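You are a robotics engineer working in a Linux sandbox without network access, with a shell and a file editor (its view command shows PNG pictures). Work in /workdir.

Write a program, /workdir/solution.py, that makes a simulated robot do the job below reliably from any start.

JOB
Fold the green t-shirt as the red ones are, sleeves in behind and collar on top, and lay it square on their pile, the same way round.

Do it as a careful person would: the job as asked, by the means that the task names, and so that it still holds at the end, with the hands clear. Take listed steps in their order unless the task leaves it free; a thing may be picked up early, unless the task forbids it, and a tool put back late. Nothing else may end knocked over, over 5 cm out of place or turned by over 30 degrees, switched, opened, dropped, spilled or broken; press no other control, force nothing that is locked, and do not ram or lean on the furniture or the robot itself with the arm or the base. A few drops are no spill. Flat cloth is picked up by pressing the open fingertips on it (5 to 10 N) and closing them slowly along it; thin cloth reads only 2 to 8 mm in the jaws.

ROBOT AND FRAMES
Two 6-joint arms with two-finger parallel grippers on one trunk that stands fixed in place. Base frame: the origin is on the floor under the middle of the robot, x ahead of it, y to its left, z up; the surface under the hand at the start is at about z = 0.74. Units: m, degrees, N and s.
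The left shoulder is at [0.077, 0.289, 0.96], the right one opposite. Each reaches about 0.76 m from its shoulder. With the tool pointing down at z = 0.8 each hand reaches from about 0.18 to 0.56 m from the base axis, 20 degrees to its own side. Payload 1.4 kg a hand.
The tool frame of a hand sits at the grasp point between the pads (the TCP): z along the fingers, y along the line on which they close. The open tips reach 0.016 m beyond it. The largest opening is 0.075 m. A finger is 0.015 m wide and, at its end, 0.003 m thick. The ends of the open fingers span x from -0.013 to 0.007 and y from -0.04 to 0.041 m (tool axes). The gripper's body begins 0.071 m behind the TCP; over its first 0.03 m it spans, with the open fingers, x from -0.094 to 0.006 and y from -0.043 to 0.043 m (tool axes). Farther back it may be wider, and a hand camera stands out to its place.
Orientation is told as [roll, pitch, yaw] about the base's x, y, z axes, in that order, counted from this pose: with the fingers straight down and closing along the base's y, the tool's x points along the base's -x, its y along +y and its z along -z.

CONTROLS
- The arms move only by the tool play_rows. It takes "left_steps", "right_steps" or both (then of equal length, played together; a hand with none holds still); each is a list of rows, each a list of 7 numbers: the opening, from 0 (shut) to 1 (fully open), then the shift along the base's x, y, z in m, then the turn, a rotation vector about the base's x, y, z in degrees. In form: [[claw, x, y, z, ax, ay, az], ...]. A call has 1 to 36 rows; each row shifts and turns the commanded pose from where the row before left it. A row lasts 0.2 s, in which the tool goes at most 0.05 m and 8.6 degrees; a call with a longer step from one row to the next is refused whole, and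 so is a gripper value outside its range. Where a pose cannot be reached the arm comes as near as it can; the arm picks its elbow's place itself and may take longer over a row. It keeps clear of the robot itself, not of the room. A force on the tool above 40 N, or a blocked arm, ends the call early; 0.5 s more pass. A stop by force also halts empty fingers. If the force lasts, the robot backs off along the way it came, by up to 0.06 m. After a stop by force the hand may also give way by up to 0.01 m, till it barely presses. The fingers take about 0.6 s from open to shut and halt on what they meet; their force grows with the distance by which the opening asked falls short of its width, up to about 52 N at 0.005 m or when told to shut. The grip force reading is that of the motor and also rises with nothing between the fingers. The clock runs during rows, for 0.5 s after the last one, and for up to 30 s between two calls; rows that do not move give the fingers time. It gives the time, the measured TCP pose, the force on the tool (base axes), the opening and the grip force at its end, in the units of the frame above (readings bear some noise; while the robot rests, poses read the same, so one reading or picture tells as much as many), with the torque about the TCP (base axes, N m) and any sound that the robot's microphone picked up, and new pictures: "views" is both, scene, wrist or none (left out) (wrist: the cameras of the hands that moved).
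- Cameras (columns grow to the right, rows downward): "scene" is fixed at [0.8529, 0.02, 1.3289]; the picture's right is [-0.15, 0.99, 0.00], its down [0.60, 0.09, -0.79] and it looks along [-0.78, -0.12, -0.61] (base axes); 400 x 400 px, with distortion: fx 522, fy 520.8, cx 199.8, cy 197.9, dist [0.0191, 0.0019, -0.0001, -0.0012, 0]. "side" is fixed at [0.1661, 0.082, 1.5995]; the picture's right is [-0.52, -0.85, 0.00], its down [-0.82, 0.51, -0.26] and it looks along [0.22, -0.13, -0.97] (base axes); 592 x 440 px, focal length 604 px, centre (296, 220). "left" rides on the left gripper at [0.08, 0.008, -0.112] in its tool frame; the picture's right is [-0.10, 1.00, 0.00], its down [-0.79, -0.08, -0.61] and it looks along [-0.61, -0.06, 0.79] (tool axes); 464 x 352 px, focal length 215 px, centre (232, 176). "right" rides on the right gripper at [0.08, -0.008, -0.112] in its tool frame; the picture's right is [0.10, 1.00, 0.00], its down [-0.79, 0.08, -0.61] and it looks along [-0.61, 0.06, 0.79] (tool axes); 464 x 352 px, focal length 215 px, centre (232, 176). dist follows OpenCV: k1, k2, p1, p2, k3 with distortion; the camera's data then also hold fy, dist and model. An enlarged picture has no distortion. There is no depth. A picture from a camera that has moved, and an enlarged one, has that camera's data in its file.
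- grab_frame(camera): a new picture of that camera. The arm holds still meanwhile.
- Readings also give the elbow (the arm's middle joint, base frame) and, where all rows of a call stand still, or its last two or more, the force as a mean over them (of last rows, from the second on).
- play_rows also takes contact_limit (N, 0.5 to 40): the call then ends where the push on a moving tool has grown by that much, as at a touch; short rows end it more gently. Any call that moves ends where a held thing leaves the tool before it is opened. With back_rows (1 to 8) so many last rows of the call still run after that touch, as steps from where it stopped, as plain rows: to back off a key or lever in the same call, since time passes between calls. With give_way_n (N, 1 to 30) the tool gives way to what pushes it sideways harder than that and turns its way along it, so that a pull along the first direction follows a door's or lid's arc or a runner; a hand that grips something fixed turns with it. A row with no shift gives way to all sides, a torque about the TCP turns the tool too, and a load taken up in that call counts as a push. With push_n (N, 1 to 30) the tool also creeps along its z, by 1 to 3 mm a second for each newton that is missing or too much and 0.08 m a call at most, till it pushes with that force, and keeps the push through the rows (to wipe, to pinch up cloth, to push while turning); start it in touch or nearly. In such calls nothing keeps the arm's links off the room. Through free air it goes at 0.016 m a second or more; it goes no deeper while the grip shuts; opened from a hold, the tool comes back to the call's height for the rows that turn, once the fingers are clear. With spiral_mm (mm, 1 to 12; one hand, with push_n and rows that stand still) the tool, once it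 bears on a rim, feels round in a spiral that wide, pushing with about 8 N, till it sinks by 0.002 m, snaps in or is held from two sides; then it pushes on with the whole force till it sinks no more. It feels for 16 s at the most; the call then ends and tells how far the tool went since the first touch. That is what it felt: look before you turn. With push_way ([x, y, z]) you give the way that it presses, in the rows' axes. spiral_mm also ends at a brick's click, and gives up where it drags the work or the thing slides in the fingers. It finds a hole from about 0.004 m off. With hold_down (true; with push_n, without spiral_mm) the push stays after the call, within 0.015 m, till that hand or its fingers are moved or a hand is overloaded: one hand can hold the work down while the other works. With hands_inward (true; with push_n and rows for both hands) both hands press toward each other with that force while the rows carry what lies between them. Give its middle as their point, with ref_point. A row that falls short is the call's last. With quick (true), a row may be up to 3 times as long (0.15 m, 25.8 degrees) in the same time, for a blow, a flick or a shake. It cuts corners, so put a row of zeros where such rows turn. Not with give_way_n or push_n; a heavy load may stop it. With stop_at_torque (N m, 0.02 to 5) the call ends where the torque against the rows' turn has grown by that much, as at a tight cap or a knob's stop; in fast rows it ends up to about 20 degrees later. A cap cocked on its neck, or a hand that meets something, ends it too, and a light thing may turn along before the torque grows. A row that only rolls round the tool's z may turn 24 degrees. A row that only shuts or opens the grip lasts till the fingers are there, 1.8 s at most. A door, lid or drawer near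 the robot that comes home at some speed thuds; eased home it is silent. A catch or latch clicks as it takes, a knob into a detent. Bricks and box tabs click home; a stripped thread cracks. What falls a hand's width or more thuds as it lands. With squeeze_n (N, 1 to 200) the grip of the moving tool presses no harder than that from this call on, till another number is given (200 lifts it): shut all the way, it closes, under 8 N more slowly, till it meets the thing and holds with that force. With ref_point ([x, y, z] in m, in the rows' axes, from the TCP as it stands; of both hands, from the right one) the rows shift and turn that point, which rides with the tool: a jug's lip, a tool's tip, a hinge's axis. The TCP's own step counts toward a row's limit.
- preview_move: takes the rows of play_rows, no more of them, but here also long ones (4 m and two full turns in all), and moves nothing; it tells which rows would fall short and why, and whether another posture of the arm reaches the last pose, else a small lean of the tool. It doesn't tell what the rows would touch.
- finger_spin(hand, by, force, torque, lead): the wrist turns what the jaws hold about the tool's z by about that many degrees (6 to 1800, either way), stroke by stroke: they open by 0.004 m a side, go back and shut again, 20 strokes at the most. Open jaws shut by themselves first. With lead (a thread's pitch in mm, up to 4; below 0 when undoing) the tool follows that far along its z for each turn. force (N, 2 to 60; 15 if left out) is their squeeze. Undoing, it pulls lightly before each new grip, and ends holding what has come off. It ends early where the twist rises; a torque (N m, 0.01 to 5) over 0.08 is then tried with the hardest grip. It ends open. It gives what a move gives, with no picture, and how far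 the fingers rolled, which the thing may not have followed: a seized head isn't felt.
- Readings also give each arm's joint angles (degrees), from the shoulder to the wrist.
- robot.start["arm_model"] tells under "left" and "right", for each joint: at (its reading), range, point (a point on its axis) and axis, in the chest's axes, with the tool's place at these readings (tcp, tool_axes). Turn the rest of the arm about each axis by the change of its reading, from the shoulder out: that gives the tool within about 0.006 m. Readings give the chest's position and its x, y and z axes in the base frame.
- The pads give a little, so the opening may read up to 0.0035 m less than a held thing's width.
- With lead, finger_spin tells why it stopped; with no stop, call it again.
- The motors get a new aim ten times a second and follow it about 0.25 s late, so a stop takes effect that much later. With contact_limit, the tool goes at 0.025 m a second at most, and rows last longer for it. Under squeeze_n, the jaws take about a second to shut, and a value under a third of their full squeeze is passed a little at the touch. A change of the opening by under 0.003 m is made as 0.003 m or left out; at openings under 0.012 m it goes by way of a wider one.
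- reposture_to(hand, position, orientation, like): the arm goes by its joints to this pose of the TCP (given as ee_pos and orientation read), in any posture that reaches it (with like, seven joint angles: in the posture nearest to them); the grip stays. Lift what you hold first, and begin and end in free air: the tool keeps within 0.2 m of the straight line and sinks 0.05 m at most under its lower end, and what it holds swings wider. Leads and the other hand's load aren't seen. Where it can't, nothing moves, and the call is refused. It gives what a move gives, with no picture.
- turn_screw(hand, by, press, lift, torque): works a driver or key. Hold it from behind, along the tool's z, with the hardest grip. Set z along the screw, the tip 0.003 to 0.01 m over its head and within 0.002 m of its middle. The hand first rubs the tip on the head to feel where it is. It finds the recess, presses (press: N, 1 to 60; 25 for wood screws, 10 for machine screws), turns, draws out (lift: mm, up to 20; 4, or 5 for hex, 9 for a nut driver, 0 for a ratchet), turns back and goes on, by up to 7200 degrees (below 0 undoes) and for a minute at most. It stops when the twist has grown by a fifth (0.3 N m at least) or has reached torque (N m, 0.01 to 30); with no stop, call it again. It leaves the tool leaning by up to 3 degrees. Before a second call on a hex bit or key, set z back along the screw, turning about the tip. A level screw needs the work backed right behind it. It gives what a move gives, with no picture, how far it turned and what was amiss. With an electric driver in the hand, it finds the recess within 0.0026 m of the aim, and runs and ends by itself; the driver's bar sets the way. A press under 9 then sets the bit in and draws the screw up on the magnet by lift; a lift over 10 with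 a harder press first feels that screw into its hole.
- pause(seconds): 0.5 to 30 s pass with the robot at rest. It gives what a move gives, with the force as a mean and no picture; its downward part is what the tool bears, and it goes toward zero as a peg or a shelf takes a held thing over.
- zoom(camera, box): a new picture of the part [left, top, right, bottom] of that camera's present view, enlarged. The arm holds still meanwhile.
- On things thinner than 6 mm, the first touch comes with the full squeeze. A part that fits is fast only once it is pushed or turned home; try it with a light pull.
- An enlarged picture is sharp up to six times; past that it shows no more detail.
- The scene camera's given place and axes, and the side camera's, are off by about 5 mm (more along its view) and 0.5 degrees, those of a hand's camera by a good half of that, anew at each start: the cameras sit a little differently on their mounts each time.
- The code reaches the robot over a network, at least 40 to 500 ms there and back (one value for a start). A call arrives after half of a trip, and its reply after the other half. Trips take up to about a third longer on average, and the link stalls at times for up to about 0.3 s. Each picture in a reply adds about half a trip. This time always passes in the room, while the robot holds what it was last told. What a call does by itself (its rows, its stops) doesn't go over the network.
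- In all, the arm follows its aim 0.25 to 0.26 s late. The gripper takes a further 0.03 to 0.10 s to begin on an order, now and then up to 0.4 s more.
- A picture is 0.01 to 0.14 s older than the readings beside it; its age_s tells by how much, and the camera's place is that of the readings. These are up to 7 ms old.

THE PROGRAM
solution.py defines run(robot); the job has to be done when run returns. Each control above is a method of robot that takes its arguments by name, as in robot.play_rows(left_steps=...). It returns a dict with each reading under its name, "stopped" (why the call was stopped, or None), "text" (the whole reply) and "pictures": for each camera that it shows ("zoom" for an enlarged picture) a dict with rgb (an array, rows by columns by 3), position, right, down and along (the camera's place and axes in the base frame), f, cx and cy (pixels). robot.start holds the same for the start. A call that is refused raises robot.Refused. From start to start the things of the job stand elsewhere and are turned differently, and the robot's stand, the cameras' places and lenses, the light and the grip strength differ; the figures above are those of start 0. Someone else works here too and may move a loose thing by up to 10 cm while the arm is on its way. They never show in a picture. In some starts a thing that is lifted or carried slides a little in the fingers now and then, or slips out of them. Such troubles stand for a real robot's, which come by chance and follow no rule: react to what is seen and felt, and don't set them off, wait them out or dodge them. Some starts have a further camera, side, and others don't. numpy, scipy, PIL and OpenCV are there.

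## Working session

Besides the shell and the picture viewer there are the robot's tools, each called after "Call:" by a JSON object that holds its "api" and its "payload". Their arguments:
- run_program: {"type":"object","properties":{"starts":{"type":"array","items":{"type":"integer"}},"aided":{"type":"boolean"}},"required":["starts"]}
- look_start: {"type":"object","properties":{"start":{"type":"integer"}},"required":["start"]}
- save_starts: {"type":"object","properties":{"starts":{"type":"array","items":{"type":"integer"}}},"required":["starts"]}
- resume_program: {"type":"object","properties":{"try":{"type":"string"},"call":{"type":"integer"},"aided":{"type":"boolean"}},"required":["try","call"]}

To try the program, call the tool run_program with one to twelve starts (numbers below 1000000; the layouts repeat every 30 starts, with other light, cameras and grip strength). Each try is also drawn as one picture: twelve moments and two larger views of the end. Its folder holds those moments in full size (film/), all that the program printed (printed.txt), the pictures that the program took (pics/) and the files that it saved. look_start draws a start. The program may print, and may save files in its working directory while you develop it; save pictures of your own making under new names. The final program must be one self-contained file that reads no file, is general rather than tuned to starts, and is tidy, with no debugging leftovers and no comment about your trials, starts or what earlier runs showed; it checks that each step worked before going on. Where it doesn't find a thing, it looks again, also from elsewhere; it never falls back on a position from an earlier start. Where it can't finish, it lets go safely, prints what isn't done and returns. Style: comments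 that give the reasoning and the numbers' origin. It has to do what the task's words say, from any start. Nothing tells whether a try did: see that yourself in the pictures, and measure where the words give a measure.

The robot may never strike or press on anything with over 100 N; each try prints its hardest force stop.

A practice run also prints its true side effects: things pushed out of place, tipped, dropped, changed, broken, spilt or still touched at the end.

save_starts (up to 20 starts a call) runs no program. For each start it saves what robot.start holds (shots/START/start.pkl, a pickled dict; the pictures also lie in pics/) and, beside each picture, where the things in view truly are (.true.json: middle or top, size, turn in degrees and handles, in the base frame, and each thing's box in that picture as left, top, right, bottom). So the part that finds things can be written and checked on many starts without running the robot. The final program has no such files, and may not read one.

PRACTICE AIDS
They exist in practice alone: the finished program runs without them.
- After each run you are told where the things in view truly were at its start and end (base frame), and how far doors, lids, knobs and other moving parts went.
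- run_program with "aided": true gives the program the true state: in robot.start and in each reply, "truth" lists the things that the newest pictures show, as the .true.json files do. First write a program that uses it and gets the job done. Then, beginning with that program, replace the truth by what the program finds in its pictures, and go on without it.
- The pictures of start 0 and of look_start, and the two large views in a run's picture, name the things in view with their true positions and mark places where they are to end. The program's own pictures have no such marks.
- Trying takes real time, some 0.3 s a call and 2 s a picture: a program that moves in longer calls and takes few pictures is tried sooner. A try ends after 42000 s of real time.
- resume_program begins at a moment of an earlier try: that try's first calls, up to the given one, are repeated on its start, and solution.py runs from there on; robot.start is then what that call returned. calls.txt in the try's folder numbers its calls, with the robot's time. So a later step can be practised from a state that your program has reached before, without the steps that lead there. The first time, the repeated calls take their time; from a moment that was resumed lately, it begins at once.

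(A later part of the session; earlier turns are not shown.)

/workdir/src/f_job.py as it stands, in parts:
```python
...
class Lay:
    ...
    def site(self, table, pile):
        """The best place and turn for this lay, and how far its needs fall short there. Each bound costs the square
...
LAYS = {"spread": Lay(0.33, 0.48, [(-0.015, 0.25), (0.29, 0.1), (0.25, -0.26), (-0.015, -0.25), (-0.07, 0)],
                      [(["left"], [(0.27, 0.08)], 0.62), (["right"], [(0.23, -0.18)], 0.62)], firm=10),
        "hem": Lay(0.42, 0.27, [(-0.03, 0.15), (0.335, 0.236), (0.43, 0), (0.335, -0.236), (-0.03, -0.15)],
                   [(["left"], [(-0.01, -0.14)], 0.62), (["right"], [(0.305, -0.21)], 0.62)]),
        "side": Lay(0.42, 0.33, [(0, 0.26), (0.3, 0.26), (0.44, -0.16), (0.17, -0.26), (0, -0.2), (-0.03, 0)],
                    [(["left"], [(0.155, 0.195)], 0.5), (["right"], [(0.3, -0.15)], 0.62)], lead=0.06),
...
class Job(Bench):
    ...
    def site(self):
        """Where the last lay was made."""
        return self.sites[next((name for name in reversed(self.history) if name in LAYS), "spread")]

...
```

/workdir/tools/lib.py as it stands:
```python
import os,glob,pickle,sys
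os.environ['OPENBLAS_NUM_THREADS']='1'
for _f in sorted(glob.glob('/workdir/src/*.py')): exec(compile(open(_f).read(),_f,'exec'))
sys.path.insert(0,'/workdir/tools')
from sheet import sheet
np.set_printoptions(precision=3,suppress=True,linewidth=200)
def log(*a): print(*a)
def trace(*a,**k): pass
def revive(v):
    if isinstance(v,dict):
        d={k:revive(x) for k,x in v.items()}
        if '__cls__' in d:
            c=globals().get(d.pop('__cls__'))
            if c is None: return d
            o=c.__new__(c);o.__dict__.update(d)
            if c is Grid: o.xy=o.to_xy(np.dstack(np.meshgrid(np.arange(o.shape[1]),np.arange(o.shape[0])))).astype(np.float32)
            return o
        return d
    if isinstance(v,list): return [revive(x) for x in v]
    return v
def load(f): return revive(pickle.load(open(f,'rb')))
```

```bash
cd /workdir; cat tools/off.py tools/why.py tools/mk.sh tools/ml.sh exp/e17.py; ls tools; cat tools/final.py | head -70
```

```text
# offline Job from a run folder (no robot): job(folder), job.load_top(trace)
exec(open('/workdir/tools/tops.py').read().split("if __name__")[0])
class Still:
    def __init__(s):
        s.start={'pictures':{h:{'position':np.zeros(3)} for h in HANDS}}
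        for h in HANDS: s.start[h+'_joint angles']=np.insert(PARKED,2,0);s.start[h+'_gripper_width']=0
def job(folder):
    d=load(glob.glob(folder+'/tr_*_room.pkl')[0])
    J=Job(Still());J.look_round=lambda:0;J.touch_table=lambda h:0;rig=J.rig;rig.calibration.x=d['x'];rig.shift={h:rig.calibration.shift(h) for h in HANDS}
    J.table,J.pile=d['table'],d['pile']
    for k in range(4):
        normal = way(J.table.yaw + 90 * k);point = J.table.centre - normal * J.table.size[k % 2] / 2
        if ((np.array([chain(hand, PARKED)[0][:, :2] for hand in HANDS]) - point) @ normal).min() > 0.2: rig.walls.append((point, normal))
    J.grid=Grid((0.45, -0.05), (0.5, 0.88), 0.003);J.room_views=d['views'];J.lay_out()
    return J
def load_top(J,f):
    d=load(f);J.top=TopView(d['views'],J.grid,d.get('z',TABLE+0.003));return J.top
# offline: why a plan fails.  J=job(folder); explain(J) patches J.plan/J.pinch
exec(open('/workdir/tools/off.py').read())
class Stop(Exception): pass
def stop(spots): raise Stop(spots)
def explain(J,quiet=False):
    J.misses=0;J.rig.block=J.pile,PILE_TOP;J.pinch=stop;plan=J.plan
    def why(grips,stations):
        r=plan(grips,stations)
        if r or quiet: return r
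        out='   fail '
        ok={}
        for h,g in grips.items():
            sp=J.spots(h,g);out+=f'{h} {g.xy} depth {J.table.depth(g.xy):.3f} spots {len(sp)} '
            if sp:
                rt=J.route(sp[0],stations[h]);out+=''.join('X' if q is None else '.' for q in rt)+' '
                ok[h]=[(s,[s.above(HOVER),s.above(0),*J.route(s,stations[h])]) for s in sp[:14] if all(q is not None for q in J.route(s,stations[h]))]
        if len(ok)==2 and all(ok.values()):
            gs=[([gap({'left':a,'right':b}) for a,b in zip(ra,rb)],sa.yaw,sb.yaw,sa.tilt,sb.tilt) for (sa,ra),(sb,rb) in itertools.product(ok['left'],ok['right'])]
            best=max(gs,key=lambda g:min(g[0]));out+=f'gaps {np.array(best[0])} {np.array(best[1:]).round()}'
        print(out)
    J.plan=why;return J
def tryit(f,*a):
    try: return f(*a)
    except Stop as e: return {h:(round(s.yaw),float(s.tilt),s.xy) for h,s in e.args[0].items()}
#!/bin/bash
# usage: mk.sh exp/file.py   (dev build: src/*.py + harness + experiment)
cd /workdir; (echo "import os;os.environ['OPENBLAS_NUM_THREADS']='1'"; cat src/*.py tools/dev.py "$@") > solution.py; python3 -c "import ast;ast.parse(open('solution.py').read())"; date
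#!/bin/bash
# usage: ml.sh layouts... : run the mock and print the essentials
cd /workdir
printf '%s\n' "$@" | xargs -P2 -I{} sh -c 'python3 tools/mock.py {} > /tmp/mock{}.out 2>&1'
for l in "$@"; do echo "=== $l"; tail -4 /tmp/mock$l.out|cut -c1-200; grep -aE "^   # (${PAT:-site|after_|lane|no plan|TROUBLE|MISS|tow |across|nudge|END})|Error|File" /tmp/mock$l/log.txt | sed 's/np.float64//g;s/array//g' | cut -c5-150 | awk '/^ after|^ site/{printf "\n"} {printf "%s |", $0}' | head -${H:-16} | cut -c1-${W:-330}; echo; done
def overdue(job):
    last=job.history[-1] if job.history else ''
    return time.time()-_T0>(6600 if last in ('over','strip','half') else 4800) and last not in ('pile','nudge') or time.time()-_T0>7200
run=guarded(run)
ba0.py
ba1.py
ba2.py
cends.py
cseq.py
dev.py
ed.py
ends.py
final.py
first.py
fitbody.py
fitbody2.py
geo.py
last.py
lens.py
lib.py
mk.sh
ml.sh
mock.py
mockf.py
off.py
pinches.py
rows.py
seq.py
shear.py
sheet.py
summ.py
tcal.py
tcal2.py
tkin.py
tlie.py
tops.py
vis.py
why.py
# builds the clean solution from src/ (usage: final.py out.py)
import glob,re,sys,ast
DOC='''"""Folds the green t-shirt as the red ones are and lays it on their pile.

The joints read some degrees off, so the hand cameras first look round the table, and
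the arms are calibrated from how those pictures fit together. Then, step by step:

  spread    hang the shirt from a tip, and lay it down by that and by what hung lowest
  sleeves   if it has come down aslant, lay it down again by both sleeves
  hem       lay it flat and face up by its hem corners
  side      lay it across, with its collar to the right
  over      turn it over by one fold line, so that the side beyond falls on its back
  strip     fold the other side and its sleeve onto the back
  half      fold the collar's end over to the hem, so that the collar is on top
  across    if the right hand can't reach it, draw it nearer with the left
  pile      tow it up onto the pile, the same way round as the red shirts
  nudge     draw a corner till it lies square

After each step the shirt's outline is found anew, and the next step is chosen from what
that shows. So a slip, a miss or a shirt that has been moved only leads to another step.
Lengths are in m and angles in degrees, in the base frame unless it is said otherwise.
"""
'''
s=''.join(open(f).read() for f in sorted(glob.glob('/workdir/src/*.py')))
s='\n'.join(l for l in s.split('\n') if not re.match(r'\s*(trace|snap)\(',l) and not l.endswith('# DEV'))
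def sub(a,b,n=1):
    global s
    assert s.count(a)==n,(a,s.count(a));s=s.replace(a,b)
sub(', tag="look"','',2);sub('z, tag, whole','z, whole');sub(' tag="trail",','');sub(', tag="after_" + last','',2)
sub('except Miss as miss:\n                continue','except Miss:\n                continue')
sub('for places, turns, effort, steer in sorted','for places, turns, _, steer in sorted')
sub("CAMERA = np.array([0.08, 0, -0.112])    # from the TCP to the hand's camera\n",'')
sub('''
    def project(self, points):
        h = (np.asarray(points) - self.C) @ self.R @ self.K.T
        return h[..., :2] / h[..., 2:]
''','')
s=DOC+s.rstrip('\n')+'\n'
assert not re.search(r'\btrace\b|\bsnap\b|\btag\b|DEV|overdue',s)
open(sys.argv[1],'w').write(s)
# unused names and unknown globals
import builtins
tree=ast.parse(s);stored={};loaded=set()
for n in ast.walk(tree):
    if isinstance(n,ast.Name): (loaded.add(n.id) if isinstance(n.ctx,ast.Load) else stored.setdefault(n.id,n.lineno))
    elif isinstance(n,ast.Attribute): (loaded.add(n.attr) if isinstance(n.ctx,ast.Load) else stored.setdefault(n.attr,n.lineno))
    elif isinstance(n,(ast.FunctionDef,ast.ClassDef)): stored.setdefault(n.name,n.lineno)
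    elif isinstance(n,ast.alias): stored.setdefault(n.asname or n.name,n.lineno)
print('never used:',{k:v for k,v in stored.items() if k not in loaded})
for f in ast.walk(tree):
    if isinstance(f,ast.FunctionDef):
        st={n.id for n in ast.walk(f) if isinstance(n,ast.Name) and not isinstance(n.ctx,ast.Load)}|{a.arg for a in f.args.args}|{h.name for h in ast.walk(f) if isinstance(h,ast.ExceptHandler) and h.name}
        ld={n.id for n in ast.walk(f) if isinstance(n,ast.Name) and isinstance(n.ctx,ast.Load)}
        if st-ld-{'_','self'}: print('unused in',f.name,st-ld-{'_','self'})
import symtable
top=symtable.symtable(s,'s','exec');known={x.get_name() for x in top.get_symbols() if x.is_assigned() or x.is_imported()}|set(dir(builtins))
def walk(t):
    for x in t.get_symbols():
        if x.is_global() and x.get_name() not in known: print('unknown',t.get_name(),x.get_name())
    for c in t.get_children(): walk(c)
walk(top)
print(len(s.split('\n')),'lines; longest',sorted(((len(l),i+1) for i,l in enumerate(s.split('\n'))),reverse=True)[:12])
```

```bash
cd /workdir; cat tools/tops.py | head -40; cat tools/dev.py; cat tools/mock.py; ls runs/029_start196 | head -50
```

```text
# usage: tops.py out cols width glob...  : top-view mosaics of trace files with outline and truth
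exec(open('/workdir/tools/lib.py').read())
def mosaic(views,g,z=TABLE+0.003):
    acc=np.zeros(g.shape+(3,),np.float32);W=np.zeros(g.shape,np.float32)
    for v in views:
        w=v.sees(g,2.2,z)/((0.2+v.slant(g)**2)*(v.C[2]-z))**4
        wood=colours(v)[...,2]>0
        gain=np.float32([215,170,115])/np.median(v.rgb[wood],axis=0) if wood.sum()>500 else 1
        acc+=v.warp(v.rgb,g,z)*gain*w[...,None];W+=w
    return (acc/(W[...,None]+1e-9)).clip(0,255).astype(np.uint8)[...,::-1].copy()
def draw(f,centre=None,half=(0.3,0.36),step=0.0018):
    d=load(f);views=d['views']
    o=d.get('outline')
    if centre is None: centre=(o.max(0)+o.min(0))/2 if o is not None and len(o) else (0.42,0)
    g=Grid(centre,half,step);im=mosaic(views,g,d.get('z',TABLE+0.003));P=lambda p:tuple(np.round(g.to_px(p)).astype(int).tolist())
    for x in np.arange(0,1,0.1):
        for y in np.arange(-1,1,0.1): cv2.circle(im,P([x,y]),2 if abs(y)<1e-6 and abs(x-.4)<1e-6 else 1,(60,60,60),-1)
    if o is not None and len(o): cv2.polylines(im,[np.round(g.to_px(o)).astype(np.int32)],True,(255,255,0),1)
    t=d.get('truth')
    if t:
        for k,p in enumerate(t['own_corners']): cv2.circle(im,P(p),4,(0,0,255) if k<2 else (255,0,0),2)
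        cv2.circle(im,P(t['neck']),4,(255,0,255),2)
    for h,p in d.get('tips',{}).items():
        if p[2]<0.95: cv2.drawMarker(im,P(p),(0,255,255),0,10,2)
    for poly in d.get('lines',[]): cv2.polylines(im,[np.round(g.to_px(poly)).astype(np.int32)],False,(0,255,255),1)
    for p in d.get('marks',[]): cv2.drawMarker(im,P(p),(255,255,255),1,8,1)
    return im
if __name__=='__main__':
    fs=[f for a in sys.argv[4:] for f in sorted(glob.glob(a))]
    sheet([draw(f) for f in fs],sys.argv[1],int(sys.argv[2]),int(sys.argv[3]),[f.split('start')[1].replace('tr_','')[:-4] for f in fs])


# ======================= development harness (not part of the final program)
import time, pickle, os, traceback
cv2.setNumThreads(1)
np.set_printoptions(precision=3, suppress=True, linewidth=200)
_T0 = time.time()
_N = [0]
def log(*a):
    with open('log.txt', 'a') as f: print(*a, file=f)
def _plain(v):
    if isinstance(v, dict): return {k: _plain(x) for k, x in v.items()}
    if isinstance(v, (list, tuple)): return [_plain(x) for x in v]
    if type(v).__module__ in ('numpy', 'builtins') : return v
    return {'__cls__': type(v).__name__, **{k: _plain(x) for k, x in vars(v).items() if k not in ('robot', 'xy', 'reply')}}
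def trace(tag, *a, **data):
    log('   #', tag, *a)
    if data:
        with open(f'tr_{_N[0]:03d}_{tag}.pkl', 'wb') as f: pickle.dump(_plain(dict(data, truth=_TR[0], call=_N[0])), f)
_TR = [None];_RED = {}
class Recorder:
    def __init__(s, robot): s._r = robot; s.start = robot.start; s.Refused = robot.Refused; s._truth(robot.start)
    def _truth(s, r):
        for t in r.get('truth') or []:
            if 'red' in t['name']:
                k, now = round(t['centre'][2], 2) > 0.76, (t['centre'][:2], t['yaw'])
                if _RED.get(k) != now: _RED[k] = now; log('   R', 'top' if k else 'low', *now)
            if 'green' in t['name'] and t != _TR[0]:
                _TR[0] = t; log('   T', {k: t.get(k) for k in ('own_corners', 'neck', 'top_z')})
    def __getattr__(s, name):
        def call(**kw):
            r = getattr(s._r, name)(**kw); _N[0] += 1
            o = f"{_N[0]} [{r.get('time', 0):.1f}|{time.time()-_T0:.0f}] {name}"
            if name == 'play_rows':
                for h in HANDS:
                    if h + '_steps' in kw: o += f" {h[0]}{len(kw[h+'_steps'])}:{np.array(r[h+'_ee_pos'])} F{r[h+'_ft_force']} w{r[h+'_gripper_width']}"
            for k, v in r.items():
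                if k not in ('stopped', 'text', 'time', 'pictures', 'truth', 'chest position', 'chest axes', 'arm_model', 'stops so far', 'taken') and not k.startswith(('left_', 'right_')) and 'joints allow' not in k: o += f' |!! {k}: {v}'
            if r.get('stopped'): o += ' STOPPED'
            log(o); s._truth(r)
            return r
        return call

def snap(rig,tag,cams=('scene','side')):
    for c in cams:
        if c in rig.robot.start['pictures']:
            cv2.imwrite(f's_{_N[0]:03d}_{tag}_{c}.jpg',rig.robot.grab_frame(camera=c)['pictures'][c]['rgb'][...,::-1])
def variant(robot):
    p=robot.start['left_ee_pos']
    m=re.search(r'start(\d+)',os.getcwd())
    return int(m.group(1)) if m else int(round(abs(p[0])*1e4+abs(p[1])*1e4))
def guarded(f):
    def run(robot):
        try: f(Recorder(robot))
        except Exception as e:
            log(traceback.format_exc());print('EXC',repr(e)[:80])
    return run
# kinematic stand-in for the robot: catches crashes, refused rows and unreachable poses. usage: mock.py room_id
import sys,os,shutil
src=open('/workdir/solution.py').read()
D='/tmp/mock'+sys.argv[1];os.makedirs(D,exist_ok=True);shutil.rmtree(D);os.makedirs(D);os.chdir(D)
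exec(compile(src,'/workdir/solution.py','exec'))
Calibration.SAG=0;Calibration.fit=lambda s,v:([s.place(x) for x in v],1000)[1]
LAY={'0':((0.41,-0.431),0,(0.44,0.03)),'2':((0.51,-0.73),0,(0.47,-0.3)),'9':((0.36,-0.48),0,(0.33,-0.03)),'27':((0.46,-0.73),0,(0.48,-0.35)),
 '10':((0.126,-0.595),-45,(0.39,-0.32)),'16':((0.725,-0.08),45,(0.45,0.225)),'25':((0.80,-0.15),45,(0.54,0.12)),'20':((0.731,0.41),90,(0.32,0.36))}
class Mock:
    class Refused(Exception): pass
    def __init__(s,lay):
        c,yaw,heap=LAY[lay];s.pile=Box(c,yaw,(0.229,0.189));s.table=Box(s.pile.world([0.185,0.35]),yaw,(0.8,1.12))
        s.g=Grid((0.5,0),1.2,0.003);s.shape=np.array([[.1,0],[.05,.09],[-.04,.11],[-.12,.02],[-.08,-.07],[.04,-.12]])+heap
        s.cmd={h:forward(h,np.array([30,15,85,78,90,30.])) for h in HANDS};s.w={h:0.075 for h in HANDS};s.t=0;s.span=0.5;s.hold={h:0 for h in HANDS};s.paint();s.start=s.reply(HANDS)
    def paint(s):
        im=np.zeros(s.g.shape+(3,),np.uint8)+np.uint8([120,118,115]);im[s.g.fill(s.table.corners())>0]=(200,160,105)
        im[s.g.fill(s.pile.corners())>0]=(150,55,55);im[s.g.fill(Box(s.pile.world([-.04,0]),s.pile.yaw,(.09,.03)).corners())>0]=(220,220,215)
        im[s.g.fill(s.shape)>0]=(60,92,60)
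        if getattr(s,'print_',None) is not None: im[s.g.fill(s.print_)>0]=(220,220,215)
        s.im=im
    def actual(s,h):
        p,R=s.cmd[h];low=(p+R@TIP)[2]-0.01*math.hypot(R[0,2],R[1,2])
        if all(s.hold.values()):
            d=s.cmd[OTHER[h]][0]-p;over=norm(d)-s.span
            if over>0 and inverse(h,p+unit(d)*over/2,R) is not None: p=p+unit(d)*over/2
        return p+[0,0,max(0,TABLE-low)],R
    def pic(s,h):
        p,R=s.actual(h);k=SIDE[h]
        along=unit(R@[-0.61,-0.06*k,0.79]);right=unit(R@[-0.1*k,1,0]);right=unit(right-along*(right@along));down=np.cross(along,right)
        C=p+R@[0.08,0.008*k,-0.112];K=np.array([[215,0,231.5],[0,215,175.5],[0,0,1]]);x,y=s.g.corner-C[:2]
        A=np.array([[0,-s.g.step,x],[-s.g.step,0,y],[0,0,TABLE-C[2]]])
        rgb=cv2.warpPerspective(s.im,K@np.array([right,down,along])@A,(464,352))
        return dict(rgb=rgb,position=C,right=right,down=down,along=along,f=215,cx=232,cy=176)
    def reply(s,cams=()):
        r=dict(time=s.t,stopped=None,text='',pictures={h:s.pic(h) for h in cams})
        for h in HANDS:
            p,R=s.actual(h);q=inverse(h,p,R)
            r[h+'_ee_pos']=p;r[h+'_joint angles']=np.insert(q,2,0);r[h+'_gripper_width']=s.w[h];r[h+'_ft_force']=[0,0,0]
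        return r
    def grab_frame(s,camera): return dict(pictures=s.reply([camera])['pictures'])
    def reposture_to(s,hand,position,orientation,like):
        s.cmd[hand]=(np.array(position),Rotation.from_euler('xyz',orientation,degrees=True).as_matrix()@DOWN);s.t+=2;return s.reply()
    def preview_move(s,**kw): return dict(text='fine')
    def pause(s,seconds): s.t+=seconds;return s.reply()
    def play_rows(s,views='none',quick=False,**kw):
        st={h:np.array(kw[h+'_steps']) for h in HANDS if h+'_steps' in kw};n={len(v) for v in st.values()};assert len(n)==1;n=n.pop();assert 1<=n<=36
        for i in range(n):
            for h,v in st.items():
                r=v[i];m=3 if quick else 1;assert 0<=r[0]<=1 and norm(r[1:4])<=0.05*m and norm(r[4:])<=8.6*m,r
                p,R=s.cmd[h];s.cmd[h]=(p+r[1:4],Rotation.from_rotvec(r[4:],degrees=True).as_matrix()@R)
                q=inverse(h,*s.cmd[h])
                if q is None or (q<LOW-.01).any() or (q>HIGH+.01).any(): print('!! out of range',h,i,q,s.cmd[h][0]);s.cmd[h]=(p,R)
                if r[0]>0.05: s.w[h]=r[0]*0.075;s.hold[h]=0
                elif s.w[h]>0.004: s.hold[h]=s.cmd[h][0][2]<0.84;s.w[h]=0.003*s.hold[h];s.span=max(0.3,norm(s.cmd['left'][0]-s.cmd['right'][0])+0.05)
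                c,rad=body(h,inverse(h,*s.actual(h)))
                if (c[3:,2]-rad[3:]).min()<TABLE-0.005: print('!! low',h,(c[:,2]-rad).round(3))
            g=gap({h:inverse(h,*s.actual(h)) for h in HANDS})
            if g<0.01: (a,ra),(b,rb)=(body(h,inverse(h,*s.actual(h))) for h in HANDS);G=norm(a[:,None]-b)-ra[:,None]-rb;print('!! arms near',round(g,3),_N[0],i,np.unravel_index(G.argmin(),G.shape))
        s.t+=n*0.2+0.6
        return s.reply(list(st) if views!='none' else ())
M=Mock(sys.argv[1])
variant=lambda r:int(os.environ.get('V',0))
_tr=trace
def trace(tag,*a,**d):
    _tr(tag,*a)
    if tag=='pinched': mock_hook(M,a,d);M.paint()
RNG=np.random.default_rng(int(os.environ.get('S',0)));N=float(os.environ.get('N',0))
def mock_hook(M,a,d):
    import inspect
    fr={f.function:f.frame for f in inspect.stack()};J=fr['pinch'].f_locals['self'];M.print_=None
    def up(b): M.shape=b.world(FLAT);M.print_=Box(b.world(PRINT),0,(.05,.05)).corners()
    def bund(b): M.shape=b.corners();M.print_=Box(b.world([-.04,-.012]),0,(.06,.06)).corners()
    def site(n,uv,yaw): s=J.sites[n];return Box(s.world(uv)+N*RNG.normal(0,.01,2),s.yaw+yaw+N*RNG.normal(0,2),(0,0))
    if 'trail' in fr:
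        L=fr['trail'].f_locals;t=Box(L['end'],heading(L['end']-L['high']),(0,0));k=.38 if L['hand']=='right' else .47
        M.shape=t.world(np.array([[0,0],[-.15,.04],[-k+.12,.06],[-k,-0.055],[-k+.1,-.12],[-.1,-.05]]))
    elif 'spread' in fr or 'lay_by_sleeves' in fr: b=site('spread',[.275,-.06],176);M.shape=b.world(np.c_[FLAT[:,0].clip(None,.3),FLAT[:,1]])
    elif 'lay_by_side' in fr: up(site('side',[.175,0.2],-87))
    elif 'lay_by_hem' in fr: up(site('hem',[-.012,0],3))
    elif 'turn_over' in fr: M.b=b=site('over',[.08,.205],-88);M.shape=b.world(np.c_[FLAT[:,0],FLAT[:,1].clip(-0.088)])
    elif 'fold_far_side' in fr:
        M.shape=M.b.world(np.c_[FLAT[:,0],FLAT[:,1].clip(-0.088,0.095)])
        if len(a[0])==1: M.shape=M.b.world([(0,-.088),(0,.152),(.05,.15),(.3,.1),(.4,.095),(.428,.048),(.428,-.048),(.4,-.088)])
    elif 'fold_hem_corner' in fr: M.shape=M.b.world(np.c_[FLAT[:,0],FLAT[:,1].clip(-0.088,0.095)])
    elif 'fold_in_half' in fr: bund(Box(M.b.world([0.105,0]),M.b.yaw+180,(0.21,0.185)))
    elif 'hand_across' in fr: L=fr['hand_across'].f_locals;bund(trailed(L['bundle'],L['hitch'],L['pull']))
    elif 'onto_pile' in fr: bund(Box(M.pile.world([0,0.015]),M.pile.yaw+7,(.22,.18)))
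    elif 'nudge' in fr: bund(Box(M.pile.world([0,0.002]),M.pile.yaw+1,(.22,.18)))
def overdue(job): return len(job.history)>11 or job.history.count('nudge') and len(job.history)>job.history.index('nudge')+1 or job.history[-1:]==['pile'] and _N[0]>700
_plan=Bench.plan
def _why(J,grips,stations):
    r=_plan(J,grips,stations)
    if r or not os.environ.get('WHY'): return r
    out='   # why ';ok={}
    for h,g in grips.items():
        sp=J.spots(h,g);out+=f'{h} {g.xy} depth {J.table.depth(g.xy):.3f} spots {len(sp)} '
        if sp:
            rt=J.route(sp[0],stations[h]);out+=''.join('X' if q is None else '.' for q in rt)+' '
            ok[h]=[(s,[s.above(HOVER),s.above(0),*J.route(s,stations[h])]) for s in sp[:14] if all(q is not None for q in J.route(s,stations[h]))]
    if len(ok)==len(grips) and all(ok.values()):
        if len(ok)==1: o=OTHER[next(iter(ok))];ok[o]=[(ok[OTHER[o]][0][0],[J.idle()[o]]*30)]
        gs=[([gap({'left':a,'right':b}) for a,b in zip(ra,rb)],sa.yaw,sb.yaw,sa.tilt,sb.tilt) for (sa,ra),(sb,rb) in itertools.product(ok['left'],ok['right'])]
        best=max(gs,key=lambda g:min(g[0]));out+=f'gaps {np.array(best[0])} {np.array(best[1:]).round()}'
    log(out)
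Bench.plan=_why
try: run(M)
finally:
    if len(sys.argv)>2: print(open('log.txt').read())
    print('time',M.t,'calls',_N[0],'cpu',time.process_time())
calls.txt
film
film.png
log.txt
pics
printed.txt
s_449_fold_scene.jpg
s_450_fold_side.jpg
s_451_fold_left.jpg
s_464_fold_scene.jpg
s_465_fold_side.jpg
s_466_fold_left.jpg
s_480_fold_scene.jpg
s_481_fold_side.jpg
s_482_fold_left.jpg
s_483_fold_right.jpg
s_513_tow_side.jpg
s_514_tow_right.jpg
solution.py
tr_079_room.pkl
tr_088_after_start.pkl
tr_091_hover.pkl
tr_100_trail.pkl
tr_105_hover.pkl
tr_127_after_spread.pkl
tr_132_hover.pkl
tr_152_after_sleeves.pkl
tr_158_hover.pkl
tr_172_after_hem.pkl
tr_177_hover.pkl
tr_191_after_hem.pkl
tr_194_hover.pkl
tr_203_trail.pkl
tr_208_hover.pkl
tr_228_after_spread.pkl
tr_233_hover.pkl
tr_254_after_sleeves.pkl
tr_257_hover.pkl
tr_266_trail.pkl
tr_271_hover.pkl
tr_293_after_spread.pkl
tr_296_hover.pkl
tr_305_trail.pkl
tr_310_hover.pkl
tr_331_after_spread.pkl
tr_334_hover.pkl
tr_343_trail.pkl
tr_348_hover.pkl
tr_368_after_spread.pkl
tr_373_hover.pkl
```

```bash
cd /workdir; cat src/e_work.py
```

```text
# ---------------------------------------------------------------- the work place

# Postures for the first look round: high, low and far, with the wrist turned
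# each way, so that every joint's offset shows. They keep within 0.47 m of the
# robot's middle, since walls aren't known yet, and the hands 0.25 m apart.
LOOK_ROUND = np.array([
    [22, 10, 89, 79, 90, 6], [18, 24, 80, 70, 90, 30], [4, 10, 70, 85, 70, 100], [4, 30, 60, 86, 90, 110],
    [-10, 25, 70, 80, 65, 90], [-22, 8, 88, 82, 90, 35], [0, -11, 91, 80, 90, 0], [8, 40, 56, 60, 90, 0],
    [15, 22, 94, 60, 100, -35], [20, 10, 70, 85, 110, -70], [10, 20, 65, 85, 120, -90], [10, 30, 60, 86, 90, -110],
    [-15, 23, 76, 72, 90, -40], [20, 5, 88, 84, 90, 20]], float)
PRESS = 7           # N on the cloth, the middle of what the task names
HOVER = 0.08        # the fingertips travel this high, clear of a heap
OPENING = 0.4       # 30 mm, which gathers a small fold and not a bunch
UPRIGHT = (0, 0)
PILE_TOP = TABLE + 0.042
PILE_FACE = TABLE + 0.032    # the height at which the upper shirt is widest
# Ways to leave the cloth, row by row: the share of the drawing off, and the rise. The jaws open in the first two.
LIFT_OFF = [(0, 0.001), (0, 0.002), (0.15, 0.004), (0.6, 0.012), (1, 0.035), (1, 0.07), (1, 0.11)]
STROKE = [(0, 0), (0, 0), (0.1, 0), (0.55, -0.002), (1, -0.002), (1.45, 0), (1.85, 0.006), (2.15, 0.03), (2.15, 0.07), (2.15, 0.11)]


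class Outlooks:
    """The postures from which a hand can look at the table, to choose from."""

    def __init__(self, rig, hand, sample):
        self.rig, self.hand, shapes = rig, hand, []
        for out, z in itertools.product((0.2, 0.28, 0.36, 0.44, 0.52), (0.92, 0.99, 1.06, 1.13)):
            q = rig.reach(hand, at(SHOULDER[hand] + [out, 0, 0], z), 0)
            wrists = [(90, 0), (90, 45), (90, -45), (90, 90), (90, -90), (65, 90), (115, -90), (45, 90), (135, -90)]
            shapes += [np.r_[0, q[1:4], wrist] for wrist in wrists if q is not None]
        p0, R0 = forward(hand, sample.q)
        poses = [forward(hand, q) for q in shapes]
        C = np.array([p + R @ R0.T @ (sample.C - p0) for p, R in poses]) - SHOULDER[hand]
        R = np.array([R @ R0.T @ sample.R for _, R in poses])
        swings = np.arange(-90, 71, 10)
        self.q = np.vstack([np.add(shapes, [swing, 0, 0, 0, 0, 0]) for swing in swings])
        self.C = np.vstack([C @ rz(-SIDE[hand] * swing).T for swing in swings]) + SHOULDER[hand]
        self.R = np.vstack([rz(-SIDE[hand] * swing) @ R for swing in swings])
        self.K = sample.K
        self.free = cv2.erode(cv2.fillPoly(np.ones_like(sample.free), [View.GRIPPER], 0), disc(14), borderValue=0)

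    def best(self, xy, have, other):
        """The posture that adds most to how well the points are seen, and how well that is."""
        sight = np.c_[xy, np.full(len(xy), TABLE)] - self.C[:, None]
        h = sight @ self.R @ self.K.T
        u, v = np.moveaxis((h[..., :2] / np.maximum(h[..., 2:], 0.01)).astype(int), -1, 0)
        well = self.free[v.clip(0, len(self.free) - 1), u.clip(0, self.free.shape[1] - 1)] * (h[..., 2] > 0)
        well = np.maximum(have, well * (0.5 + 0.5 / (1 + 2 * (sight[..., :2]**2).sum(2) / sight[..., 2]**2)))
        travel = np.abs(self.q - self.rig.aim[self.hand]).max(1)
        for k in np.argsort(travel / 3000 - well.mean(1)):
            if self.rig.allowed(self.hand, self.q[k]) and gap({self.hand: self.q[k], OTHER[self.hand]: other}) > 0.1:
                return self.q[k], well[k]
        raise Trouble("no place to look from")


class Bench:
    """The robot at its table: looking, pinching and carrying."""

    def __init__(self, robot):
        self.rig = Rig(robot)
        self.misses = 0     # pinches in a row that have failed

    def look_round(self):
        """Calibrates the arms and finds the table, the pile and the shirt."""
        rig = self.rig
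        rig.reset(dict.fromkeys(HANDS, LOOK_ROUND[0]))
        views = []
        for q in LOOK_ROUND:
            rig.move({hand: [q] for hand in HANDS}, 0.45, dict.fromkeys(HANDS, OPENING), rest=1)
            views += [rig.view(hand) for hand in HANDS]
        count = rig.calibrate(views + [rig.view(name) for name in ("scene", "side") if name in rig.robot.start["pictures"]])
        # Pictures that are placed rightly share many hundreds of features.
        if count < 100:
            raise Trouble("the pictures don't fit together")
        self.size_up(views)
        # The look round keeps close to the robot, and may miss the table's end beyond the pile.
        self.outlooks = {hand: Outlooks(rig, hand, next(v for v in views if v.camera == hand)) for hand in HANDS}
        table, pile = self.table, self.pile
        beyond = Box(pile.centre, 0, (0.45, 0.55)) if pile else Box(table.centre, table.yaw, table.size + 0.3)
        views += self.views_of(area(beyond, 0.08), HANDS)
        self.size_up(views)
        if self.pile is None:
            raise Trouble("the pile of red shirts is nowhere to be seen")
        corners = self.table.corners()
        low, high = np.maximum(corners.min(0) - 0.1, (-0.1, -0.95)), np.minimum(corners.max(0) + 0.1, (0.95, 0.8))
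        self.grid = Grid((low + high) / 2, (high - low) / 2, 0.003)
        self.top = TopView(views, self.grid, slant=1)
        trace("room", count, rig.shift, vars(self.table), vars(self.pile), views=views, x=rig.calibration.x, table=self.table, pile=self.pile)

    def size_up(self, views):
        rig = self.rig
        self.table = find_table(views)
        self.pile = find_pile(views, Grid((0.5, 0), (0.6, 1), 0.004), PILE_FACE)
        rig.block, rig.walls = self.pile and (self.pile, PILE_TOP), []
        # A wall may stand at any side of the table but those which the parked arms are close to.
        arms = np.array([chain(hand, PARKED)[0][:, :2] for hand in HANDS])
        for k in range(4):
            normal = way(self.table.yaw + 90 * k)
            point = self.table.centre - normal * self.table.size[k % 2] / 2
            if ((arms - point) @ normal).min() > 0.2:
                rig.walls.append((point, normal))

    def touch_table(self, hands):
        """Pictures leave the fingertips' height some millimetres in doubt; a touch settles it."""
        rig, spots = self.rig, {}
        xy = self.grid.xy[::8, ::8].reshape(-1, 2).astype(float)
        room = np.minimum(self.table.depth(xy), -self.pile.depth(xy))
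        room = np.minimum(room, norm(xy - self.top.outline.mean(0)) - 0.17)
        for hand in hands:
            merit = np.minimum(room, 0.12) - 0.3 * norm(xy - SHOULDER[hand][:2] - [0.33, -0.08 * SIDE[hand]])
            for k in np.argsort(-merit)[:40:4]:
                grip = Grip(xy[k], heading(xy[k] - SHOULDER[hand][:2]), 30)
                found = self.plan({hand: grip}, {hand: [(at(xy[k], TABLE + HOVER), 0, UPRIGHT)]})
                if found and room[k] > 0.03:
                    spots.update(found)
                    break
        if len(spots) == 2 and gap({hand: spot.above(0) for hand, spot in spots.items()}) < 0.06:
            for hand in hands:
                self.touch_table([hand])
        elif spots:
            rig.travel({**self.idle(), **{hand: spot.above(HOVER) for hand, spot in spots.items()}})
            rig.move({hand: [spot.above(0.025)] for hand, spot in spots.items()})
            rig.move({hand: [spot.above(-0.018)] for hand, spot in spots.items()}, 0.025, rest=1)
            for hand, spot in spots.items():
                miss = rig.tip(hand)[2] - rig.tip(hand, spot.above(0))[2]
                trace("touch", hand, spot.xy, spot.tilt, miss)
                rig.shift[hand][2] -= np.clip(miss, -0.015, 0.015)
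            rig.move({hand: [spot.above(HOVER)] for hand, spot in spots.items()}, 0.35)

    def views_of(self, xy, hands):
        """Pictures from where the points xy are seen best."""
        rig, views, well = self.rig, [], np.zeros(len(xy))
        for _ in range(3):
            postures = dict(rig.aim, **{hand: PARKED for hand in hands})
            for hand in sorted(hands, key=lambda hand: norm(xy.mean(0) - SHOULDER[hand][:2])):
                postures[hand], well = self.outlooks[hand].best(xy, well, postures[OTHER[hand]])
            rig.travel({hand: postures[hand] for hand in hands}, dict.fromkeys(hands, OPENING), rest=1)
            views += [rig.view(hand) for hand in hands]
            if (well > 0).mean() > 0.95:
                break
        return views

    def look(self, xy, hands=HANDS, z=TABLE + 0.003, tag="look", whole=True):
        """A top view of the shirt, which is expected about the points xy."""
        return self.take_in(self.views_of(xy[self.table.depth(xy) > -0.05], hands), z, tag, whole)

    def take_in(self, views, z, tag="look", whole=True):
        """Makes a top view at the height z. With `whole`, the hands go on to where the shirt's outline leaves their pictures."""
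        top = TopView(views, self.grid, z)
        if whole and top.area < 0.005:
            views += self.views_of(area(self.table, 0.12), HANDS)
            top = TopView(views, self.grid, z)
        if whole and len(top.unseen()) > 4:
            views += self.views_of(np.vstack([top.unseen()[::3], top.rim[::12]]), HANDS)
            top = TopView(views, self.grid, z)
        trace(tag, len(views), round(top.area, 4), views=views, outline=top.outline, z=z, tips={h: self.rig.tip(h) for h in HANDS}, lines=[self.pile.corners()[[0, 1, 2, 3, 0]]])
        self.top = top
        return top

    def spots(self, hand, grip):
        """The ways in which a hand can stand for a grip, best first. The tilt is across the
        closing line, so that both tips lie on the cloth; beyond 40 degrees the camera would too."""
        out, found = heading(grip.xy - SHOULDER[hand][:2]), []
        turns = np.linspace(-grip.stray, grip.stray, 2 * math.ceil(grip.stray / 15) + 1)
        for turn, half in itertools.product(turns, (-180, 0, 180)):
            yaw = out + wrap(grip.yaw + turn - out, 180) + half
            if abs(yaw - out) > grip.wrist or grip.tilt and abs(wrap(yaw - grip.yaw)) > 90:
                continue
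            tilt, _ = self.rig.least_tilt(hand, at(grip.xy, grip.z + 0.02),
                                          lambda tilt: stance(yaw, tilt * way(yaw)), grip.tilt, 40)
            if tilt is not None:
                spot = Spot(self.rig, hand, grip, yaw, tilt + 2 * (tilt > grip.tilt), abs(turn) + tilt)
                found += [spot] * spot.possible()
        return sorted(found, key=lambda spot: spot.cost)

    def route(self, spot, stations):
        """Postures for stations, each a point, a turn since the pinch and a lean."""
        return [self.rig.reach(spot.hand, point, spot.yaw + turn, lean) for point, turn, lean in stations]

    def idle(self):
        """Where each arm waits while the other works: swung aside, unless it holds something."""
        rig, aside = self.rig, [PARKED - [swing, 0, 0, 0, 0, 0] for swing in (35, 20)]
        return {hand: rig.aim[hand] if rig.holds(hand) else next((q for q in aside if rig.allowed(hand, q)), PARKED)
                for hand in HANDS}

    def plan(self, grips, stations):
        """Spots for the grips from which the hands can go through their stations, or None."""
        options = []
        for hand, grip in grips.items():
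            if self.table.depth(grip.xy) < 0.012:
                return None
            options.append([])
            for spot in self.spots(hand, grip)[:14]:
                route = self.route(spot, stations[hand])
                if any(q is None for q in route):
                    continue
                point, turn, _ = stations[hand][-1]
                twist = max(0, abs(spot.yaw + turn - heading(point - SHOULDER[hand])) - WRIST_TURN)
                options[-1].append((spot.cost + grip.strict * twist, spot, [spot.above(HOVER), spot.above(0), *route]))
        for choice in sorted(itertools.product(*options), key=lambda choice: sum(cost for cost, _, _ in choice))[:80]:
            routes = {spot.hand: route for _, spot, route in choice}
            over = {**self.idle(), **{hand: route[0] for hand, route in routes.items()}}
            if gap(over) > CLEAR and self.rig.keep_clear(routes, over):
                return {spot.hand: spot for _, spot, _ in choice}
        return None

    def hover(self, spots):
        """Goes over the spots and moves them to where the hands' own cameras now show the cloth."""
        rig = self.rig
        rig.travel({**self.idle(), **{hand: spot.above(HOVER) for hand, spot in spots.items()}},
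                   {hand: spot.grip.opening for hand, spot in spots.items()}, rest=1)
        views = {hand: rig.view(hand) for hand in spots}
        drifts = {hand: self.top.drift(views[hand], spot.xy) for hand, spot in spots.items()}
        trace("hover", drifts, {h: rig.lag(h) for h in spots}, views=list(views.values()), marks=[s.xy for s in spots.values()], outline=self.top.outline)
        for hand, (shift, differs) in drifts.items():
            # With the hand far off its aim, the way down could end in a blow.
            if not rig.arrives(hand):
                raise Trouble("a hand doesn't get over the cloth")
            # From so close by, the edges of a thick fold or a heap seem some centimetres out of
            # place. If a second look from above found the cloth there again, that is the reason.
            thick, unlike = self.top.z > TABLE + 0.01, max(norm(shift) / 0.025, differs / 0.12)
            if unlike > 1 + 0.6 * thick + self.misses:
                raise Miss("the cloth isn't where it was seen")
            if unlike < 1 and not thick:
                spots[hand] = spots[hand].moved(shift)

    def pinch(self, spots):
        """Presses the open fingertips on the cloth and closes them slowly along it."""
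        rig, rows = self.rig, {}
        self.hover(spots)
        for hand, spot in spots.items():
            # The last steps are short, since a touch at more than 3 cm/s is a knock.
            rows[hand] = [spot.above(height) for height in (0.05, 0.028, 0.015, 0.007, 0.002, -0.002)]
            push = strain(hand, rows[hand][-1], [0, 0, -PRESS])
            rows[hand] += [rows[hand][-1] + share * push for share in [0.2, 0.5, *np.linspace(0.75, 1.1, 7)]]
        closing = np.r_[[1] * 9, 0.75, 0.5, 0.25, 0, 0, 0]
        rig.play(rows, {hand: closing * spot.grip.opening for hand, spot in spots.items()})
        trace("pinched", {h: (rig.tip(h), s.xy, round(s.yaw), float(s.tilt), float(rig.width(h))) for h, s in spots.items()})
        # Over 15 mm is more than all the shirt's layers, so that something else is in the jaws.
        if not all(spot.grip.least <= rig.width(hand) < 0.015 for hand, spot in spots.items()):
            heights = (0, 0, 0.002, 0.006, 0.02, 0.05, HOVER)
            rig.play({hand: [spot.above(height) for height in heights] for hand, spot in spots.items()},
                     {hand: spot.grip.opening for hand, spot in spots.items()})
            raise Miss("the fingers missed the cloth")

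    def carry(self, spots, stations, speed):
        self.rig.move({hand: self.route(spot, stations[hand]) for hand, spot in spots.items()}, speed)

    def let_go(self, spots, stations, away, stroking=()):
        """Opens at the last station, then draws the fingers off by `away` and up.
        Hands that are `stroking` first go on low, which draws the cloth flat."""
        ways = {hand: STROKE if hand in stroking else LIFT_OFF for hand in spots}
        rows, most = {}, max(map(len, ways.values()))
        for hand, spot in spots.items():
            point, turn, lean = stations[hand][-1]
            rows[hand] = [self.rig.aim[hand]]
            for share, rise in (ways[hand] + ways[hand][-1:] * most)[:most]:
                # The drawing off is given up where it would take the hand out of its room.
                fits = [q for q in self.route(spot, [(point + at(away * share * k, rise), turn, lean) for k in (1, 0)])
                        if q is not None and np.abs(q - rows[hand][-1]).max() < 22]
                rows[hand].append(fits[0] if fits else rows[hand][-1])
        # The last two rows are left out if the rising hands would come too close to each other.
        lifts = [{hand: route[1:count + 1] for hand, route in rows.items()} for count in (most, most - 1, most - 2)]
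        self.rig.play(next(filter(self.rig.keep_clear, lifts), lifts[-1]),
                      {hand: spot.grip.opening for hand, spot in spots.items()})
        if any(self.rig.tip(hand)[2] < stations[hand][-1][0][2] + 0.02 for hand in spots):
            self.stand_back()

    def stand_back(self):
        """Sets down whatever is held and parks both arms, however they were left.
        A move that is refused doesn't keep the others from being made."""
        rig = self.rig
        drops = {hand: min(0, TABLE + 0.09 - rig.tip(hand)[2]) for hand in HANDS if rig.holds(hand)}
        with suppress(rig.robot.Refused):
            if drops:
                rig.shove(drops)
        with suppress(rig.robot.Refused):
            rig.shove(dict.fromkeys(HANDS, 0.005), 0.6)
            rig.shove({hand: max(0, TABLE + 0.16 - rig.tip(hand)[2]) for hand in HANDS})
        for hand in sorted(HANDS, key=lambda hand: -rig.tip(hand)[2]):
            with suppress(rig.robot.Refused):
                rig.reset({hand: PARKED})


class Grip:
    """A place to pinch, with the fingers closing across `yaw` or up to `stray` off that.
    `strict` says how bad it is if the wrist can't turn all the way with the cloth."""

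    def __init__(self, xy, yaw, stray=90, z=TABLE, opening=OPENING, strict=0.5, tilt=0, least=0.001):
        self.xy, self.yaw, self.stray, self.z, self.opening, self.strict, self.tilt = xy, yaw, stray, z, opening, strict, tilt
        self.least = least
        self.wrist = 180 if tilt else WRIST_TURN + 5


class Spot:
    """A grip with the hand's stance over it."""

    def __init__(self, rig, hand, grip, yaw, tilt, cost):
        self.rig, self.hand, self.grip, self.xy, self.yaw, self.tilt, self.cost = rig, hand, grip, grip.xy, yaw, tilt, cost

    def above(self, height):
        """The posture with the tips' lower corner (10 mm off their middle) so high above the point."""
        p = at(self.xy, self.grip.z + height + 0.01 * math.sin(math.radians(self.tilt)))
        most = self.tilt if height <= 0.02 else self.tilt + 12
        return self.rig.least_tilt(self.hand, p, lambda tilt: stance(self.yaw, tilt * way(self.yaw)), self.tilt, most)[1]

    def possible(self):
        return all(self.above(height) is not None for height in (0, -0.02, 0.02, 0.028, 0.05, HOVER))

    def moved(self, shift):
        """This spot shifted, as far as the arm can follow."""
        for share, more in itertools.product((1, 0.5), (0, 5)):
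            spot = Spot(self.rig, self.hand, self.grip, self.yaw, self.tilt + more, self.cost)
            spot.xy = self.xy + share * shift
            if spot.possible():
                return spot
        return self
```

```bash
cd /workdir; cat > /tmp/s.py <<'E'
exec(open('/workdir/tools/off.py').read())
for f in sorted(glob.glob('runs/02[789]_start*')+glob.glob('runs/030_start*')):
    n=int(f.split('start')[1])
    if n%30 not in (10,16,25,20): continue
    g=glob.glob(f+'/tr_*_room.pkl')
    if not g: continue
    d=load(g[0]);print(f,n%30,d['table'].centre,round(d['table'].yaw,1),d['table'].size,[(k,round(l.site(d['table'],d['pile'])[1],3)) for k,l in LAYS.items()])
E
python3 /tmp/s.py | sed 's/np.float64//g'; ls runs | grep -E "start(20|50|80|110|140)$"; python3 tools/tops.py v/a.png 6 320 'runs/030_start226/tr_1[2-9]*after*' 'runs/030_start226/tr_2[0-6]*after*' 'runs/029_start196/tr_4*after*' 'runs/029_start196/tr_5*after*' 'runs/028_start136/tr_1[6-9]*after*' 'runs/028_start136/tr_2*after*' 'runs/028_start136/tr_30*after*'
```

```text
runs/027_start106 16 [0.67  0.246] 44.5 [0.792 0.968] [('spread', 0.014), ('hem', 0.001), ('side', 0.021), ('over', 0.0)]
runs/027_start130 10 [ 0.51  -0.471] -45.0 [0.688 1.088] [('spread', 0.069), ('hem', 0.033), ('side', 0.052), ('over', 0.022)]
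runs/027_start40 10 [ 0.51  -0.494] -45.0 [0.768 1.12 ] [('spread', 0.061), ('hem', 0.032), ('side', 0.036), ('over', 0.014)]
runs/027_start46 16 [0.665 0.246] 44.5 [0.8   0.976] [('spread', 0.01), ('hem', 0.001), ('side', 0.018), ('over', 0.0)]
runs/027_start55 25 [0.707 0.209] 44.5 [0.792 1.072] [('spread', 0.012), ('hem', 0.0), ('side', 0.0), ('over', 0.0)]
runs/027_start70 10 [ 0.508 -0.485] 44.5 [1.12 0.76] [('spread', 0.061), ('hem', 0.032), ('side', 0.035), ('over', 0.014)]
runs/027_start76 16 [0.664 0.247] 44.0 [0.8   0.984] [('spread', 0.011), ('hem', 0.001), ('side', 0.018), ('over', 0.0)]
runs/027_start85 25 [0.707 0.209] 44.5 [0.792 1.072] [('spread', 0.012), ('hem', 0.0), ('side', 0.0), ('over', 0.0)]
runs/028_start136 16 [0.664 0.253] 44.0 [0.792 0.992] [('spread', 0.015), ('hem', 0.001), ('side', 0.018), ('over', 0.0)]
runs/028_start160 10 [ 0.545 -0.477] 44.5 [1.04 0.72] [('spread', 0.076), ('hem', 0.035), ('side', 0.062), ('over', 0.03)]
runs/028_start166 16 [0.665 0.252] 44.5 [0.792 0.984] [('spread', 0.014), ('hem', 0.001), ('side', 0.021), ('over', 0.0)]
runs/028_start190 10 [ 0.551 -0.477] 44.5 [1.032 0.728] [('spread', 0.076), ('hem', 0.035), ('side', 0.062), ('over', 0.03)]
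runs/029_start196 16 [0.617 0.302] 44.0 [0.792 1.112] [('spread', 0.015), ('hem', 0.001), ('side', 0.018), ('over', 0.0)]
runs/029_start220 10 [ 0.498 -0.477] -45.0 [0.792 1.112] [('spread', 0.048), ('hem', 0.027), ('side', 0.022), ('over', 0.012)]
runs/029_start250 10 [ 0.505 -0.48 ] -44.5 [0.8   1.112] [('spread', 0.049), ('hem', 0.026), ('side', 0.022), ('over', 0.012)]
runs/030_start226 16 [0.619 0.299] 44.0 [0.808 1.12 ] [('spread', 0.011), ('hem', 0.001), ('side', 0.018), ('over', 0.0)]
007_start20
```

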